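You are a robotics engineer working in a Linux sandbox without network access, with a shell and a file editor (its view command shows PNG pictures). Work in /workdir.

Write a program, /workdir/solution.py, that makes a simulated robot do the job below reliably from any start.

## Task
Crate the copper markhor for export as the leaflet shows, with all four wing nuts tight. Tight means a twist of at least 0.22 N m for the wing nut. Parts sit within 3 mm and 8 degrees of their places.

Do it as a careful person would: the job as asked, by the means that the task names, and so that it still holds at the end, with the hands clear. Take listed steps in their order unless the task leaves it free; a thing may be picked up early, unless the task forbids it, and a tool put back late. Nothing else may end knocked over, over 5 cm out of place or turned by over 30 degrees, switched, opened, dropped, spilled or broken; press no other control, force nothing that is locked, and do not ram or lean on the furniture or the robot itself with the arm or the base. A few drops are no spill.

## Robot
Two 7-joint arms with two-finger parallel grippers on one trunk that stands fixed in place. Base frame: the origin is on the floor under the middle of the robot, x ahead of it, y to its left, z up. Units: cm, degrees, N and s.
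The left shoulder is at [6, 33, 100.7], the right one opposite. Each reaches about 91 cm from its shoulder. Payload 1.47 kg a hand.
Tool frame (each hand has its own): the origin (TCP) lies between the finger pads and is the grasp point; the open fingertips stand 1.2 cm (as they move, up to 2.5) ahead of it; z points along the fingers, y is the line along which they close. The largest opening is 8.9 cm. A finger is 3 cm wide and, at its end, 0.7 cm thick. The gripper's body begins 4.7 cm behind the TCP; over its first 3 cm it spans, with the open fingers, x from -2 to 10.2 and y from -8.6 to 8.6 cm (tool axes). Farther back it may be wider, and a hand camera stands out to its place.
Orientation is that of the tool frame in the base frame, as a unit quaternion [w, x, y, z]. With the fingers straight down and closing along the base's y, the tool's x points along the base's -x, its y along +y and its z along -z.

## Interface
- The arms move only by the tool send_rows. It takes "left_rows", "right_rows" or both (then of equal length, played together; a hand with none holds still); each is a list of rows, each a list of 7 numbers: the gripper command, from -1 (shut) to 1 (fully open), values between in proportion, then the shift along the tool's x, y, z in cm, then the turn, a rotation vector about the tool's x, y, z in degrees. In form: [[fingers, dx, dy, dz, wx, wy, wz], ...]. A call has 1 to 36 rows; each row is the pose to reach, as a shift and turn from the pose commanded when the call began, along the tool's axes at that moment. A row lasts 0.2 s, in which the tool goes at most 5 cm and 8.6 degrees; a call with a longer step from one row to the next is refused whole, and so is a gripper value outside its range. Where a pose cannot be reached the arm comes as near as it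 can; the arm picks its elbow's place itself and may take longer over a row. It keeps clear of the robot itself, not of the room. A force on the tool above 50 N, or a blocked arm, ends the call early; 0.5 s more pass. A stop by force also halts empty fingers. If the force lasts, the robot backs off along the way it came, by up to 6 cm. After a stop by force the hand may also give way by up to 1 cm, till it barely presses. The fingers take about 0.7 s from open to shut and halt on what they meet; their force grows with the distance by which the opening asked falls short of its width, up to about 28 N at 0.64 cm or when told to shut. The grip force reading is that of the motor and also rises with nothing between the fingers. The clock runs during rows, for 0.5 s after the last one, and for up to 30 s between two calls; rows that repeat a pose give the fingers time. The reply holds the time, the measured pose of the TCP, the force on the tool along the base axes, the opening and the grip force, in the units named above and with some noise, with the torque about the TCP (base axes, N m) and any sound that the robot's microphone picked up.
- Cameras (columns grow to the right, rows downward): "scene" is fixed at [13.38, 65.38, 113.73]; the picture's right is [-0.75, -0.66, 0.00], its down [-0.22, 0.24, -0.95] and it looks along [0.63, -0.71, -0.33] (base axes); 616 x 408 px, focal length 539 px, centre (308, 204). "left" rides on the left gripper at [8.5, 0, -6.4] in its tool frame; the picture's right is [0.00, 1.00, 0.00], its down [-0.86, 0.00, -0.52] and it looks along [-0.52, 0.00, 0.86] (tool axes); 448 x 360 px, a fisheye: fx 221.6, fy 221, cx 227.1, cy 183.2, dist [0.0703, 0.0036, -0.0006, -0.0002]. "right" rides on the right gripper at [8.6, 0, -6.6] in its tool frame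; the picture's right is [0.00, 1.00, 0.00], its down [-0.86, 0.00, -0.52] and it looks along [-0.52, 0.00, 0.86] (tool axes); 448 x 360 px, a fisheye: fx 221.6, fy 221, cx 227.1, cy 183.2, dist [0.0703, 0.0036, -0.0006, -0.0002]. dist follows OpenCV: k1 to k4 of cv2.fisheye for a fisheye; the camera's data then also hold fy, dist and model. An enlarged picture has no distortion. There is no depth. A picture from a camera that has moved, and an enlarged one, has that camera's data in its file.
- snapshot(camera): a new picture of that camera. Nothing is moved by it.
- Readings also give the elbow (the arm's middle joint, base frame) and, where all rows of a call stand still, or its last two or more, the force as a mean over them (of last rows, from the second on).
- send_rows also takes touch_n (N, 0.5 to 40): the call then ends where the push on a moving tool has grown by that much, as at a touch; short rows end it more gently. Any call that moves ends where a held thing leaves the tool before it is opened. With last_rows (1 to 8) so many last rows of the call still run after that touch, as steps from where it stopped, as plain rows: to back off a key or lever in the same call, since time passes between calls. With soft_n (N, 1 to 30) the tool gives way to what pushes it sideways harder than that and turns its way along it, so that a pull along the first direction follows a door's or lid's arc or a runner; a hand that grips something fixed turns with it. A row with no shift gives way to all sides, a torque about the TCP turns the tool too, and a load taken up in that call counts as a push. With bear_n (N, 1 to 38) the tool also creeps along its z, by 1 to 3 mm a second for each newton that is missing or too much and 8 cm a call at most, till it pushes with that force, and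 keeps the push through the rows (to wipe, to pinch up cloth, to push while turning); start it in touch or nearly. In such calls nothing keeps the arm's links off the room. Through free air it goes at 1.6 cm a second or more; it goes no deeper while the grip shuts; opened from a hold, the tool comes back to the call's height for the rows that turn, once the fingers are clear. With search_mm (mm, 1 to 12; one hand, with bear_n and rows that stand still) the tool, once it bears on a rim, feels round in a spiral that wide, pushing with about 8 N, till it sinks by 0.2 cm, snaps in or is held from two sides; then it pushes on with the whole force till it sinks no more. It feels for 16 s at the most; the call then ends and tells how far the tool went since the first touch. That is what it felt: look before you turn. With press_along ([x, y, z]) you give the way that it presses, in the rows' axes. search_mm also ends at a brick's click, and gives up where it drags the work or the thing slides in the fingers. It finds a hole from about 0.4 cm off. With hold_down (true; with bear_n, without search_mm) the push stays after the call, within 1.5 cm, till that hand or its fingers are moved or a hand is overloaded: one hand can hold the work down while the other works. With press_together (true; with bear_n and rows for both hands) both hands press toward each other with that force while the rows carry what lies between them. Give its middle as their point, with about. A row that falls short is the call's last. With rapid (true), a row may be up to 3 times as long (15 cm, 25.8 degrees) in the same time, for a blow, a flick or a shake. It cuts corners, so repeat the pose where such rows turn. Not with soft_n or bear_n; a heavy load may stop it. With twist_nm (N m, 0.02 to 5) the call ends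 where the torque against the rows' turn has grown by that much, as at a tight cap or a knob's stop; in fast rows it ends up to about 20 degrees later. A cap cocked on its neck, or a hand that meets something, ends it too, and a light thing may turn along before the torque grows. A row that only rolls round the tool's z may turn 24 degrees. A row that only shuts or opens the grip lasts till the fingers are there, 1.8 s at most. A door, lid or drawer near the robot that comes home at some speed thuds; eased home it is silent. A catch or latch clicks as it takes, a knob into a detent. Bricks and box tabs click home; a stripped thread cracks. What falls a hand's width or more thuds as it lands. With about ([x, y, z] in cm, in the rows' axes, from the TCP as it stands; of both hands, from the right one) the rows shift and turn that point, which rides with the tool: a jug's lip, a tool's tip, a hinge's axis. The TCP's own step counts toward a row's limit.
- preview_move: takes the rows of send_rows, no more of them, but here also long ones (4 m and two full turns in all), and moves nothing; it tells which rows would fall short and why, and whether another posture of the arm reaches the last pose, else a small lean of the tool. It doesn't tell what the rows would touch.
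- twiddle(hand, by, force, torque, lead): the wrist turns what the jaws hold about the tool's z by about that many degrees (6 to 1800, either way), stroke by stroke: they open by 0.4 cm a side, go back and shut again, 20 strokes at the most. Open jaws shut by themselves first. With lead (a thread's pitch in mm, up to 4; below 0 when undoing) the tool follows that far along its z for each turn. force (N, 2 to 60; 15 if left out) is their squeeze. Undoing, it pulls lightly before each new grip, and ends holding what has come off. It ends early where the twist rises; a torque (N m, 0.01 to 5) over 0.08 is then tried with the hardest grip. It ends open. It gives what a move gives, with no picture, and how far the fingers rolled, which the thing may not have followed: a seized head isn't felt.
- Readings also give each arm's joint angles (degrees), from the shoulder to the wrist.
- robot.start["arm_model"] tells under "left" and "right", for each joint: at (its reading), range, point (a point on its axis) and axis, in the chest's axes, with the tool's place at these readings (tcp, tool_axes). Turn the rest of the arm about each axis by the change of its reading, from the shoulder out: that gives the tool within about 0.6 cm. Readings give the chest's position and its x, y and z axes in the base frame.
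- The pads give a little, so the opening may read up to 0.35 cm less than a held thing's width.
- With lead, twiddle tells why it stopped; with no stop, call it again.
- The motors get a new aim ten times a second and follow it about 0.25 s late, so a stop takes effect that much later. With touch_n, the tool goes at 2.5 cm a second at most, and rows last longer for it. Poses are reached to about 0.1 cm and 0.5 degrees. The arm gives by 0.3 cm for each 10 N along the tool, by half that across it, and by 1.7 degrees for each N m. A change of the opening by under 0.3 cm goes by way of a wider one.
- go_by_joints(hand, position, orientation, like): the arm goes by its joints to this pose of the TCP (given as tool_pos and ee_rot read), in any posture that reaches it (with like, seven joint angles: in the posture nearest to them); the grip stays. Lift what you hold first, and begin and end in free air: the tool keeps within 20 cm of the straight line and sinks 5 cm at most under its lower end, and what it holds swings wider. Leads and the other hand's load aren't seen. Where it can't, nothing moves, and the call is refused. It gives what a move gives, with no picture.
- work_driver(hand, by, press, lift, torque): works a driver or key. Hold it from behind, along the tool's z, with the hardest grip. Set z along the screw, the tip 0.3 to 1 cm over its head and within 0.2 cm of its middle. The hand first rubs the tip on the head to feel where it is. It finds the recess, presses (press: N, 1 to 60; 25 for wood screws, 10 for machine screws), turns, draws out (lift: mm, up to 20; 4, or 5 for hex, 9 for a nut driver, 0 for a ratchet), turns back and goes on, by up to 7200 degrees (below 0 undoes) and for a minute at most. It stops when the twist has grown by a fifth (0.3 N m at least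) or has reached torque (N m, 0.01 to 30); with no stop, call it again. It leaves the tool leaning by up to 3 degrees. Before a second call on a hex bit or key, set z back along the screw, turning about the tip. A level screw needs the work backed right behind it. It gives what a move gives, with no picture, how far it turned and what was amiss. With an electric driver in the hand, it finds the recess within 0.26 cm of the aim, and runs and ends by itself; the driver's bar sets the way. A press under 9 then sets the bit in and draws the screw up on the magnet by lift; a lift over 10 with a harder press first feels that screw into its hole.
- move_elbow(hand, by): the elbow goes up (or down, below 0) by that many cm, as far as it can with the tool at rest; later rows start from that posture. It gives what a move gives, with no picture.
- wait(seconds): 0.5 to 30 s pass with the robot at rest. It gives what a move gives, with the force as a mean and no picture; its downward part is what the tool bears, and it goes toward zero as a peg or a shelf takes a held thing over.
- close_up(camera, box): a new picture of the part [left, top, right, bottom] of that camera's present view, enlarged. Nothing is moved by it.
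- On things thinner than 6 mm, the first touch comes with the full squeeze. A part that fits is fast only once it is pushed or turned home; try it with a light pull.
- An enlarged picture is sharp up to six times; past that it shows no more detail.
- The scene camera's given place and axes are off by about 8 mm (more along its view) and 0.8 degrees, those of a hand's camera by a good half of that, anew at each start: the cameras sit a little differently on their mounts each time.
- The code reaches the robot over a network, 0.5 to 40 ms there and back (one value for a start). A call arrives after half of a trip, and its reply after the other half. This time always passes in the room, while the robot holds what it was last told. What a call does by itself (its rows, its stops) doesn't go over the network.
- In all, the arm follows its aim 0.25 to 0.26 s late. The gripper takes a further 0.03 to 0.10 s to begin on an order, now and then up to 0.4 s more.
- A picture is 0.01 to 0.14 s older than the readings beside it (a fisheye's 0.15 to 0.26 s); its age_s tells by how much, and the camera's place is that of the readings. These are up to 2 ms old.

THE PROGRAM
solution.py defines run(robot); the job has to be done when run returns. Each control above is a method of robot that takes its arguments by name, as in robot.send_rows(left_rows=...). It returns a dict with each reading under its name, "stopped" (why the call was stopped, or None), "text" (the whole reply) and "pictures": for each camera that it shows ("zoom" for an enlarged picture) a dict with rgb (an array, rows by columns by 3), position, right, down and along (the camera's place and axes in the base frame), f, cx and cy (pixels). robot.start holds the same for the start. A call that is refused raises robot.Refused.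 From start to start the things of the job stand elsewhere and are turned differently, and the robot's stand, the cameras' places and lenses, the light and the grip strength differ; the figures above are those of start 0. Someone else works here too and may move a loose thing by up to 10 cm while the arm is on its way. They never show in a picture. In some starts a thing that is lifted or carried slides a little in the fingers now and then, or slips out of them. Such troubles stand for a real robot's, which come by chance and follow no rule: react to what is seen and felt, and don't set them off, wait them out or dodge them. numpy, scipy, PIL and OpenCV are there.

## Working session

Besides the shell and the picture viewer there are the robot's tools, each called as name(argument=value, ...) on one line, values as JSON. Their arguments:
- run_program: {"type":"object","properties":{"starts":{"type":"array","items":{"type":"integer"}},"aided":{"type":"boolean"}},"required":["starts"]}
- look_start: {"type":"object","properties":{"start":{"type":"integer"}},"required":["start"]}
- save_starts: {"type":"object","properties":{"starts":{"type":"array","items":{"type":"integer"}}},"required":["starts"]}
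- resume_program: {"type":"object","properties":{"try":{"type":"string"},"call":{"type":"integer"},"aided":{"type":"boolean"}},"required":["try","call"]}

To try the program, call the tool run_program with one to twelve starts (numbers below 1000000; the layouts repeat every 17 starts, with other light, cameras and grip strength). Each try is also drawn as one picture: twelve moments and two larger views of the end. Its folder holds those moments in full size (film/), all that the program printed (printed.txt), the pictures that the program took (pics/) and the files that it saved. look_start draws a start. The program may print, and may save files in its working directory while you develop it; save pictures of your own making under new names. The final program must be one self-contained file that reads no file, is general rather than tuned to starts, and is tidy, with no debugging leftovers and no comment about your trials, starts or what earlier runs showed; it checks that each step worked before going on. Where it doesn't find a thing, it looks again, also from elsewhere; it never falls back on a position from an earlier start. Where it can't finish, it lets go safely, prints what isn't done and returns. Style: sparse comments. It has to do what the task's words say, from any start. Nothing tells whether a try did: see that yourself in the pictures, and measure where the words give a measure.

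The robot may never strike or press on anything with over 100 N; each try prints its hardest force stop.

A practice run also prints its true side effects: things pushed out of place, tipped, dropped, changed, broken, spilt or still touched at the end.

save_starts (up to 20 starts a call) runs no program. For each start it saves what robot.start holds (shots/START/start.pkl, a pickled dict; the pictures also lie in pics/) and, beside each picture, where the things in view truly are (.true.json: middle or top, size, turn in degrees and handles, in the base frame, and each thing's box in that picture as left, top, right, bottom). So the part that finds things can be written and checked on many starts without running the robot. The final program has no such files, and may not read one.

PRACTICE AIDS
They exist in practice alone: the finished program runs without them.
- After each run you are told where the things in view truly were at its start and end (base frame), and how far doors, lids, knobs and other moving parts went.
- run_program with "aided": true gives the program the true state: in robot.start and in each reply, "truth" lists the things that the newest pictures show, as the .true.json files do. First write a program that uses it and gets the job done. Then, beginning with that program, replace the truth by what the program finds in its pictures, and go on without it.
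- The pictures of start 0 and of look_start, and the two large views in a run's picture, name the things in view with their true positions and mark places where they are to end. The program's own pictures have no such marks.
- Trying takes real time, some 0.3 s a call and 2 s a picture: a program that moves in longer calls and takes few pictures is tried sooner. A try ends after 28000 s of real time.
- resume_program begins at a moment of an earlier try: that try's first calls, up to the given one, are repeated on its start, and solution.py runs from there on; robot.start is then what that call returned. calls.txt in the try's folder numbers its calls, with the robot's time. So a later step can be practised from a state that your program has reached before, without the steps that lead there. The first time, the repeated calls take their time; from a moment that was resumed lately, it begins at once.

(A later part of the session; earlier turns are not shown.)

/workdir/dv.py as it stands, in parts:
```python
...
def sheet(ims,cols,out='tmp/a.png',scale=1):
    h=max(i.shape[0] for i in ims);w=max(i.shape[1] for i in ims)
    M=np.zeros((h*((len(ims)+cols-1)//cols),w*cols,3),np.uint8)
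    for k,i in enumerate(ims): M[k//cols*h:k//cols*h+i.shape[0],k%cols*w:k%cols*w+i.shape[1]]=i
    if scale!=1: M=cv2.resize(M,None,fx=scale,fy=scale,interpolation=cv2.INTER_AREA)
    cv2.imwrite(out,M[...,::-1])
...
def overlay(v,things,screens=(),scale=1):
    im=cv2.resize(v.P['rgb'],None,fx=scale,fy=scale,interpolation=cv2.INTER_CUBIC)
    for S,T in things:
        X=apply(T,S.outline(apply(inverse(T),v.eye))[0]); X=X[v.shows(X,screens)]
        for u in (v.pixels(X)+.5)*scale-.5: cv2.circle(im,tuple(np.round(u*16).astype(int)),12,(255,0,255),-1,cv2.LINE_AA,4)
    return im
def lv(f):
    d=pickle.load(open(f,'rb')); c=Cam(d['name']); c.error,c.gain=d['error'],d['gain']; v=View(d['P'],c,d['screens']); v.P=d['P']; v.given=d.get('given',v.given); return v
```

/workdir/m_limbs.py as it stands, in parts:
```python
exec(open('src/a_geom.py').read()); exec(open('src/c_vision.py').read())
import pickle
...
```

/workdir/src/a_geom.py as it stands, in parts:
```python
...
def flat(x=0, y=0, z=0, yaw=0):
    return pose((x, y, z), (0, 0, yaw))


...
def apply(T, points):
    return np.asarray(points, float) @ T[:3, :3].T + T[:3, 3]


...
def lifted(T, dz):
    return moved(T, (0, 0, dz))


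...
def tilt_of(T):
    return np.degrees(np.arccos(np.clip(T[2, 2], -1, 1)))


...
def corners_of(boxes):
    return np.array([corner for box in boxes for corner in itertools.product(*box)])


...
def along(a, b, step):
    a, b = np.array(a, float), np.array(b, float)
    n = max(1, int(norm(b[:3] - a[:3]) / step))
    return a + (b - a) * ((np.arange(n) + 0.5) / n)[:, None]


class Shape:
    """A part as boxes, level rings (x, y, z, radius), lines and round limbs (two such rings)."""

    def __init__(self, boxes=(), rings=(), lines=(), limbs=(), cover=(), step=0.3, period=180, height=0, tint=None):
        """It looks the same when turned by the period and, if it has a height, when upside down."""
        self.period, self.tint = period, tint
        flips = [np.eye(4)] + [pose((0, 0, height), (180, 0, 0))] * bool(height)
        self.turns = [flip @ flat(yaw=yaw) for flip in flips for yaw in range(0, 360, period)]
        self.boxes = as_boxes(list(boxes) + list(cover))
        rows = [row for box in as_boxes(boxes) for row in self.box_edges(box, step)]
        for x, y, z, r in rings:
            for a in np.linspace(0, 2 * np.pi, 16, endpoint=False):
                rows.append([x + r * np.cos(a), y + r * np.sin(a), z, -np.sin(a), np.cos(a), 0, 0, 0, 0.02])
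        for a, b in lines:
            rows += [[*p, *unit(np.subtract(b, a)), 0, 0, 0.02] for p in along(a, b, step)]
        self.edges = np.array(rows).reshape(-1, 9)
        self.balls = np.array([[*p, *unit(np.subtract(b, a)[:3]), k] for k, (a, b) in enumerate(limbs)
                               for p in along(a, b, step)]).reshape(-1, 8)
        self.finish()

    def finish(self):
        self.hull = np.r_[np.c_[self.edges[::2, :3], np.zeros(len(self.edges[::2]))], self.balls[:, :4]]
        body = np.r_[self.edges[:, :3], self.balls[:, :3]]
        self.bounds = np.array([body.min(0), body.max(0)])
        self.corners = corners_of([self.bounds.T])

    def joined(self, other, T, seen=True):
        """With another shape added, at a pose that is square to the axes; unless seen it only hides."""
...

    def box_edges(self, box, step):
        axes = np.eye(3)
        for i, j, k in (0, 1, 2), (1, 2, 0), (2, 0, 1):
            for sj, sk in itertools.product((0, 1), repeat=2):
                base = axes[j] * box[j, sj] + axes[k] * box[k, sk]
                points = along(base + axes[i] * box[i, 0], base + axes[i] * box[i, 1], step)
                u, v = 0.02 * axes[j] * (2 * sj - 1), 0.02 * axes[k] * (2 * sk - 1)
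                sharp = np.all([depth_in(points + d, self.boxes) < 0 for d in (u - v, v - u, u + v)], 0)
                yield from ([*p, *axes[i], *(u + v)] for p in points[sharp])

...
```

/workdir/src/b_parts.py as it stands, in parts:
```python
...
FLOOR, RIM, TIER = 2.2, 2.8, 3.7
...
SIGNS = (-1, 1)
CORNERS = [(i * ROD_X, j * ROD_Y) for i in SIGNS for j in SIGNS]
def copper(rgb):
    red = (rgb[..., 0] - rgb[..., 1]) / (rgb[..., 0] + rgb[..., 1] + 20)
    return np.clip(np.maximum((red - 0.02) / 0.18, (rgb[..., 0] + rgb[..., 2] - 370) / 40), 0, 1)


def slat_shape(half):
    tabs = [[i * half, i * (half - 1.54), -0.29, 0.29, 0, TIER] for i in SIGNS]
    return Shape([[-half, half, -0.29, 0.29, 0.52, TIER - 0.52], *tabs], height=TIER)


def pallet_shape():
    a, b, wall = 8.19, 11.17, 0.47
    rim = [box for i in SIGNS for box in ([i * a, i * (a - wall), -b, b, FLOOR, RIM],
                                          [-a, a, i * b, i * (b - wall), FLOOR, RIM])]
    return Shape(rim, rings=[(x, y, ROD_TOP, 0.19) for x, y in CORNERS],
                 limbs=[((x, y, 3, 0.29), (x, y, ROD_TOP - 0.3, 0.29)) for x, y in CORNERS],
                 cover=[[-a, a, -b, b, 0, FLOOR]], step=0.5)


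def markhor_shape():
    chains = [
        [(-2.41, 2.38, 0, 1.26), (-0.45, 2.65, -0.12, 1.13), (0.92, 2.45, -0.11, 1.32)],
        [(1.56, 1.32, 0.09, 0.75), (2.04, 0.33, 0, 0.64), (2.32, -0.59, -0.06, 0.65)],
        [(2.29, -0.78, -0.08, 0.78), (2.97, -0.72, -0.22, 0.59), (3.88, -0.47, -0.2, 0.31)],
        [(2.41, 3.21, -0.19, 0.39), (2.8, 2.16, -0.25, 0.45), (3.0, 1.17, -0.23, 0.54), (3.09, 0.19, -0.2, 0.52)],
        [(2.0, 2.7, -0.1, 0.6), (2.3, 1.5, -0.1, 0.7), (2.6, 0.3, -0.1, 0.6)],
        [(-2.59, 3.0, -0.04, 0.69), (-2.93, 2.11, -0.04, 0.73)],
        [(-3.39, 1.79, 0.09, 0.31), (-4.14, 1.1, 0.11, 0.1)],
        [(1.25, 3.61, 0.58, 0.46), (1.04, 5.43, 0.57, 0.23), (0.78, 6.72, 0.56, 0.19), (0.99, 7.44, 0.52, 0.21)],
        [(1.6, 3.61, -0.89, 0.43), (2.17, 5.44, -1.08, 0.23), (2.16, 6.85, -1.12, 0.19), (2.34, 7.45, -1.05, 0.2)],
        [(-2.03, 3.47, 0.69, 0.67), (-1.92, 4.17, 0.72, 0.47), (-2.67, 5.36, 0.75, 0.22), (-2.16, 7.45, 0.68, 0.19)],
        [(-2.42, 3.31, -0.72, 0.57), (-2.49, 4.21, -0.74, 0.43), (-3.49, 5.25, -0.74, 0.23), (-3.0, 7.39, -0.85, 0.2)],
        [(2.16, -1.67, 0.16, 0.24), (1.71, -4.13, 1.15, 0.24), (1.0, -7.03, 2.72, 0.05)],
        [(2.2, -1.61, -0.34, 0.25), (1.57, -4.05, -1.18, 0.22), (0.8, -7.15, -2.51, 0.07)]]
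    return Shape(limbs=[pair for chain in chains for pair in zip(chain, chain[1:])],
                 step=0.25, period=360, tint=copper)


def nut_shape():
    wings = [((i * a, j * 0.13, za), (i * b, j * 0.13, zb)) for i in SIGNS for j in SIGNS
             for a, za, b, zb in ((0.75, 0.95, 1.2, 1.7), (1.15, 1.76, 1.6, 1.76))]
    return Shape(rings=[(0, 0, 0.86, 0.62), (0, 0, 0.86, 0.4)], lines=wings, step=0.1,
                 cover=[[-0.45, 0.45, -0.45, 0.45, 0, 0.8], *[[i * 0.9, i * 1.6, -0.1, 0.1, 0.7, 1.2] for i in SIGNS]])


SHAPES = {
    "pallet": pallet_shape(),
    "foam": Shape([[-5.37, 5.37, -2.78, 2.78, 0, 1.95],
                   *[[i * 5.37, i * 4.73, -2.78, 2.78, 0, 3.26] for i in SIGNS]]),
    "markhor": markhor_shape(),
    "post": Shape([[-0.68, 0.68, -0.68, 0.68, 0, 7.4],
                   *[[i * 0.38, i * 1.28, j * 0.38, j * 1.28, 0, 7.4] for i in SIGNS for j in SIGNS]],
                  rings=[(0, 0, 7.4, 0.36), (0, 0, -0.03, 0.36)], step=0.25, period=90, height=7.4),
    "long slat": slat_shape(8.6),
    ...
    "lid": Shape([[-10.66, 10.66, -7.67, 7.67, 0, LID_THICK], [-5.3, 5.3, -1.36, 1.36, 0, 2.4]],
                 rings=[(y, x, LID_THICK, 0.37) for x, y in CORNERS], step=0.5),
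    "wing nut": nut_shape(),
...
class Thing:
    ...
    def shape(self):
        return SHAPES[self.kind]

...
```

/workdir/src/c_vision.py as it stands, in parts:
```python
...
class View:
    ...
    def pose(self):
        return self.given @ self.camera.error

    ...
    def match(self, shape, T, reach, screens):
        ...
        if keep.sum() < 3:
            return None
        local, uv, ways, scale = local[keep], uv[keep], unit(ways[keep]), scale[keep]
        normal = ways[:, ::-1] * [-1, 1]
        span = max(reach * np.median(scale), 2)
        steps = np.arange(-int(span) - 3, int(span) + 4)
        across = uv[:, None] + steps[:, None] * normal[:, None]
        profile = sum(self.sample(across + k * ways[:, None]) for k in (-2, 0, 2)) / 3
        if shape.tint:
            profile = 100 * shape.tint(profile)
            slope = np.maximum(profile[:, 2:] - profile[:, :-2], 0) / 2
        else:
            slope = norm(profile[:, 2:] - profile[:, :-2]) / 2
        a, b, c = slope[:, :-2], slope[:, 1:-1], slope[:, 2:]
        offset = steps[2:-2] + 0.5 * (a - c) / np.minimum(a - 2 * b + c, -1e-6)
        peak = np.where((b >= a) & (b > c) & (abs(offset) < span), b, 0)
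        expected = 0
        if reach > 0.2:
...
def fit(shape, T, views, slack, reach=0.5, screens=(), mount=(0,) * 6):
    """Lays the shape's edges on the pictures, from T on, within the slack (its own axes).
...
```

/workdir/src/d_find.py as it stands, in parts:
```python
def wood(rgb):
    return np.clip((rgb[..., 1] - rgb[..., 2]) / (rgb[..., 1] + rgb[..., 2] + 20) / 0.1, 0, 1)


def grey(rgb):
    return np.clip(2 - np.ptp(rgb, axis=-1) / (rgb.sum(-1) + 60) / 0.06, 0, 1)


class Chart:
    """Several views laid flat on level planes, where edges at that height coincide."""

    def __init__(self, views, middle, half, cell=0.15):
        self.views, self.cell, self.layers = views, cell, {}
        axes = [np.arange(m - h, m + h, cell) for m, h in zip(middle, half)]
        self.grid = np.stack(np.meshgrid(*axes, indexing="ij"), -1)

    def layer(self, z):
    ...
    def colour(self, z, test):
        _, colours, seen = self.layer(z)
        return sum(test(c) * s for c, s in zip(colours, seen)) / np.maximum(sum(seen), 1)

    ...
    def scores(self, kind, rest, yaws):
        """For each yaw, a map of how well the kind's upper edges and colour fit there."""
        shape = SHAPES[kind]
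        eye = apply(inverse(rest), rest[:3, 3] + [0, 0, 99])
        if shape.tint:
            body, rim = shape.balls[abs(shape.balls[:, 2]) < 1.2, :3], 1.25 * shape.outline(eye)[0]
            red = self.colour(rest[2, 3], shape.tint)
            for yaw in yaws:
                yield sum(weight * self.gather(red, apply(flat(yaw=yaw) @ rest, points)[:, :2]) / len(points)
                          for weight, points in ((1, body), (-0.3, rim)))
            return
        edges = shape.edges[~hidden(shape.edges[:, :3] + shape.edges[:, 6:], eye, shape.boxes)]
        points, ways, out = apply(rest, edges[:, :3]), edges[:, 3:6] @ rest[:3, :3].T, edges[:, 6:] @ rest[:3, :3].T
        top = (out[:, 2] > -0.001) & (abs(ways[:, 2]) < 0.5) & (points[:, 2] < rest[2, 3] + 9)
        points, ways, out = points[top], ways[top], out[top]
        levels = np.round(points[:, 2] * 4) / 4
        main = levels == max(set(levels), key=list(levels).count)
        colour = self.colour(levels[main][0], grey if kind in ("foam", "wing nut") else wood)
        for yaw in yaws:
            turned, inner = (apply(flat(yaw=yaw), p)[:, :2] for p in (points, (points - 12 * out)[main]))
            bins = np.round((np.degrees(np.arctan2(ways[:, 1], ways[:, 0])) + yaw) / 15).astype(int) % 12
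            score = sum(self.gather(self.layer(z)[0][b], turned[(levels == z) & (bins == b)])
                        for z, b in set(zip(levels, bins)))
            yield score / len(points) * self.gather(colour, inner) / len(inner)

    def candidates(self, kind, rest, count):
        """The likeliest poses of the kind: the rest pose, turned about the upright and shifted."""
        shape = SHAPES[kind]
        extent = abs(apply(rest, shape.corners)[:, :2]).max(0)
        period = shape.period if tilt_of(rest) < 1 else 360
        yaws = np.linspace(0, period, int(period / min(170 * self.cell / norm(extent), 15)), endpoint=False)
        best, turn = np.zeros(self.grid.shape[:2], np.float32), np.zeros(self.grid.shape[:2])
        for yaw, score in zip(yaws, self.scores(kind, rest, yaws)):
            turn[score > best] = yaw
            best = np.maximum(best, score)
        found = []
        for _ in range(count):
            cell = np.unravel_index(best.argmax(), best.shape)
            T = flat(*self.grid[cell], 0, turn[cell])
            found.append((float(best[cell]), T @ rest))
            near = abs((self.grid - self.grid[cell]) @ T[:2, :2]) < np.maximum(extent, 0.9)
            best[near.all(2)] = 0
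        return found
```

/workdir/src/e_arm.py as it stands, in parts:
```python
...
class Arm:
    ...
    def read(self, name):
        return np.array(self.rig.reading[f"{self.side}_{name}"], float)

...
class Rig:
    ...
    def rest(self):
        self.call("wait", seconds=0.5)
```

View /workdir/tmp/a.png

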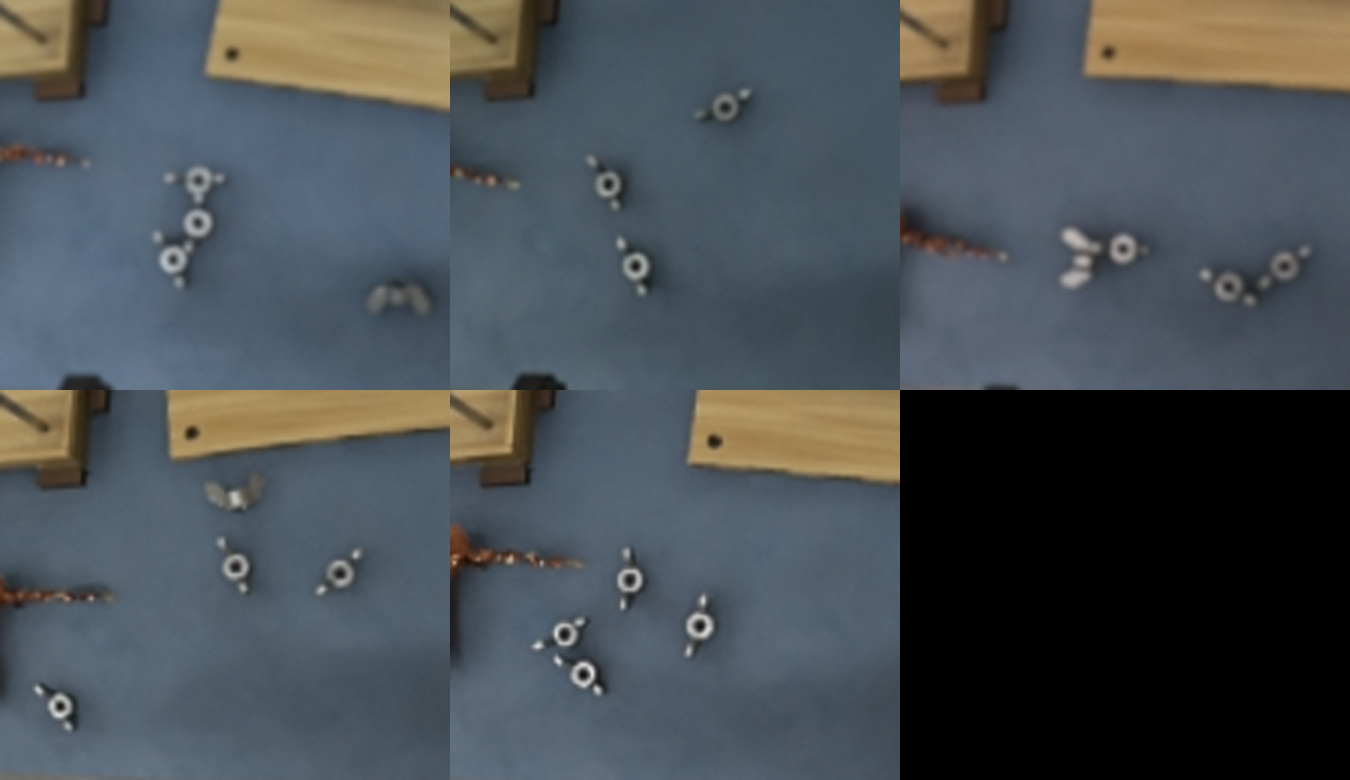

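View /workdir/tmp/b.png

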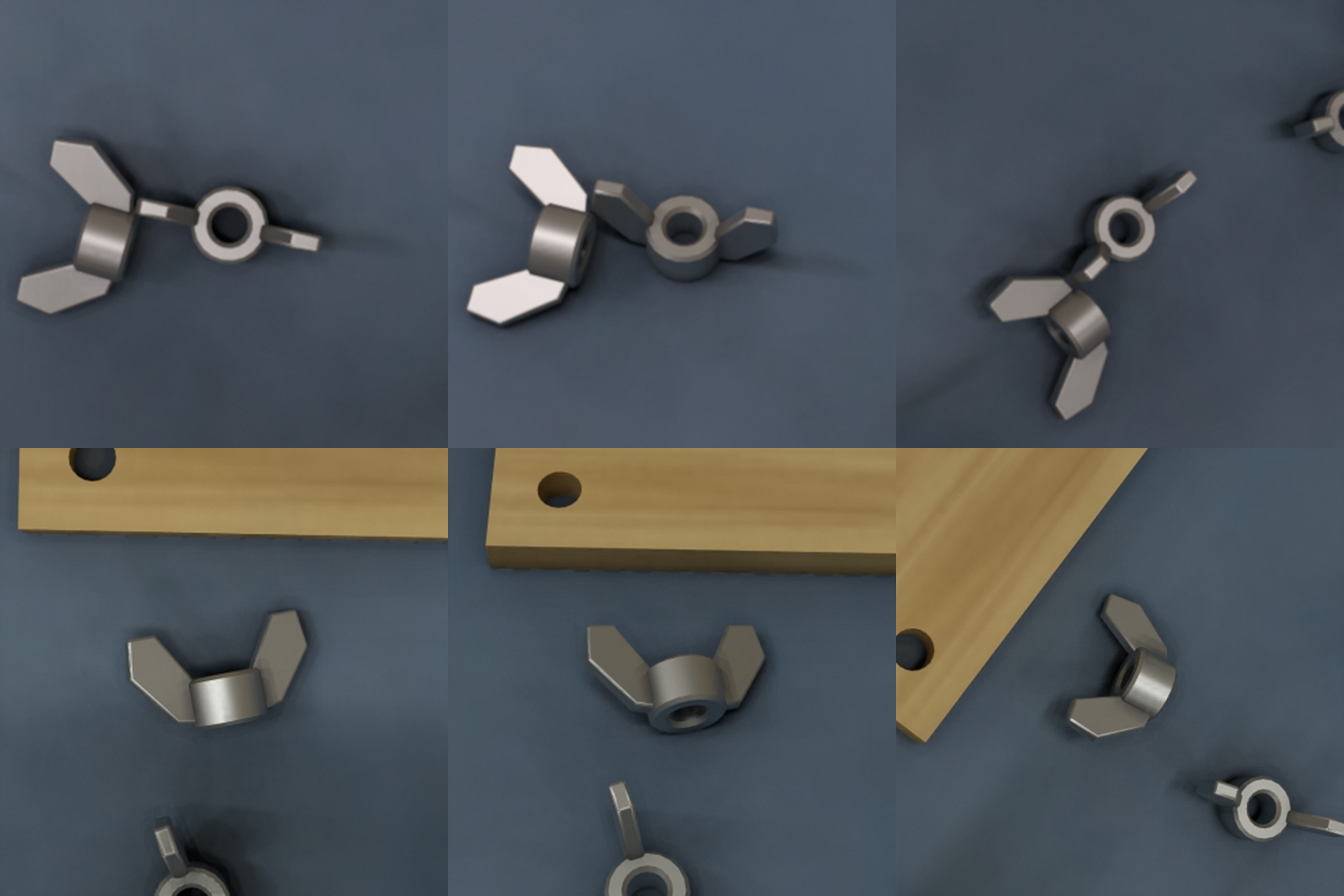

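```bash
cd /workdir; cp -r src src_026; python3 - <<'EOF'
s=open('src/b_parts.py').read()
a=s.index('def nut_shape'); b=s.index('SHAPES = {')
s=s[:a]+'''def nut_shape():
    wing = (0.95, 0.08), (1.68, 1.1), (1.58, 1.76), (1.15, 1.76), (0.7, 0.93)
    lines = [((i * xa, j * 0.13, za), (i * xb, j * 0.13, zb)) for i in SIGNS for j in SIGNS
             for (xa, za), (xb, zb) in zip(wing, wing[1:])]
    plates = [[i * a, i * b, -0.11, 0.11, low, high] for i in SIGNS
              for a, b, low, high in ((0.6, 1.1, 0.35, 0.85), (0.9, 1.4, 0.75, 1.25), (1.15, 1.58, 1.0, 1.7))]
    return Shape(rings=[(0, 0, 0.86, 0.62), (0, 0, 0.86, 0.4)], lines=lines, step=0.1,
                 cover=[[-0.45, 0.45, -0.45, 0.45, 0, 0.8], *plates], colour=grey)


'''+s[b:]
s=s.replace('''def slat_shape(half):''','''def wood(rgb):
    return np.clip((rgb[..., 1] - rgb[..., 2]) / (rgb[..., 1] + rgb[..., 2] + 20) / 0.1, 0, 1)


def grey(rgb):
    return np.clip(2 - np.ptp(rgb, axis=-1) / (rgb.sum(-1) + 60) / 0.06, 0, 1)


def slat_shape(half):''')
s=s.replace("*tabs], height=TIER)","*tabs], height=TIER, colour=wood)")
s=s.replace("FLOOR]], step=0.5)","FLOOR]], step=0.5, colour=wood)")
s=s.replace("step=0.25, period=360, tint=copper)","step=0.25, period=360, colour=copper)")
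s=s.replace("0, 3.26] for i in SIGNS]]),","0, 3.26] for i in SIGNS]], colour=grey),")
s=s.replace("period=90, height=7.4),","period=90, height=7.4, colour=wood),")
s=s.replace("for x, y in CORNERS], step=0.5),","for x, y in CORNERS], step=0.5, colour=wood),")
open('src/b_parts.py','w').write(s)
s=open('src/a_geom.py').read()
s=s.replace("height=0, tint=None):","height=0, colour=None):").replace("self.period, self.tint = period, tint","self.colour = colour")
s=s.replace('''        self.corners = corners_of([self.bounds.T])
''','''        self.corners = corners_of([self.bounds.T])
        self.middle = self.bounds.mean(0)
''')
s=s.replace('''        self.finish()

    def finish''','''        self.inner = np.concatenate([self.balls[:, :3], *map(points_in, self.boxes)])
        self.finish()

    def finish''')
s=s.replace('''class Shape:
''','''def points_in(box):
    spans = [along([low], [high], 0.8)[:, 0] for low, high in box]
    return np.array(list(itertools.product(*spans)))


class Shape:
''')
s=s.replace('''    def box_edges(''','''    def resting(self, turn, floor=0):
        """The pose in which it lies turned so, over the origin and with its lowest point on the floor."""
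        T = pose(turn=turn)
        T[:3, 3] = -apply(T, self.middle)
        return lifted(T, floor - apply(T, self.corners)[:, 2].min())

    def box_edges(''')
open('src/a_geom.py','w').write(s)
s=open('src/c_vision.py').read()
s=s.replace('''        if shape.tint:
            profile = 100 * shape.tint(profile)''','''        if shape.colour is copper:
            profile = 100 * copper(profile)''')
open('src/c_vision.py','w').write(s)
s=open('src/d_find.py').read()
s=s[s.index('class Chart'):]
s=s.replace("if shape.tint:","if shape.colour is copper:").replace("self.colour(rest[2, 3], shape.tint)","self.colour(rest[2, 3], copper)")
s=s.replace('''grey if kind in ("foam", "wing nut") else wood)''','shape.colour)')
s=s.replace('''        period = shape.period if tilt_of(rest) < 1 else 360
''','''        period = next(yaw for yaw in (90, 180, 360) for turn in shape.turns
                      if np.allclose(flat(yaw=yaw) @ rest, rest @ turn, atol=0.05))
''')
open('src/d_find.py','w').write(s)
EOF
cat > t_lie.py <<'EOF'
exec(open('dv.py').read())
S=SHAPES['wing nut']; print(S.bounds); ims=[]
for d,ns,c in ('runs/027_start5',(385,390,395),(65.2,-25.6)),('runs/027_start4',(368,373,378),(57.3,-24)):
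    V=[lv(f'{d}/views/{n:04d}.pkl') for n in ns]; ch=Chart(V,c,(5,5),0.07)
    for turn in (0,0,0),(90,0,0):
        t=time.time(); C=ch.candidates('wing nut',S.resting(turn,74+(.08 if turn[0] else 0)),2)
        for sc,T in C:
            T2,sh=fit(S,T,V,(.3,.3,.3,10,10,10),.4); print(turn,round(sc,2),round(sh,2),apply(T2,S.middle),round(tilt_of(T2)),round(time.time()-t,1))
            if turn[0] and sc==C[0][0]: ims+=[overlay(v,[(S,T2)]) for v in V]
sheet(ims,3)
EOF
python3 t_lie.py
```

```text
[[-1.67 -0.62  0.12]
 [ 1.67  0.62  1.76]]
(0, 0, 0) 0.68 0.92 [ 61.07 -25.62  75.  ] 0 0.8
(0, 0, 0) 0.41 0.42 [ 64.77 -25.61  74.88] 6 1.0
(90, 0, 0) 0.56 0.9 [ 65.3  -25.59  74.63] 91 2.3
(90, 0, 0) 0.28 0.53 [ 66.3  -24.91  74.86] 85 2.6
(0, 0, 0) 0.78 0.9 [ 57.24 -24.88  74.93] 1 1.0
(0, 0, 0) 0.46 0.52 [ 56.89 -22.76  74.99] 3 1.3
(90, 0, 0) 0.57 0.81 [ 56.68 -22.23  74.7 ] 87 2.6
(90, 0, 0) 0.38 0.5 [ 56.74 -23.72  74.65] 90 2.9
```

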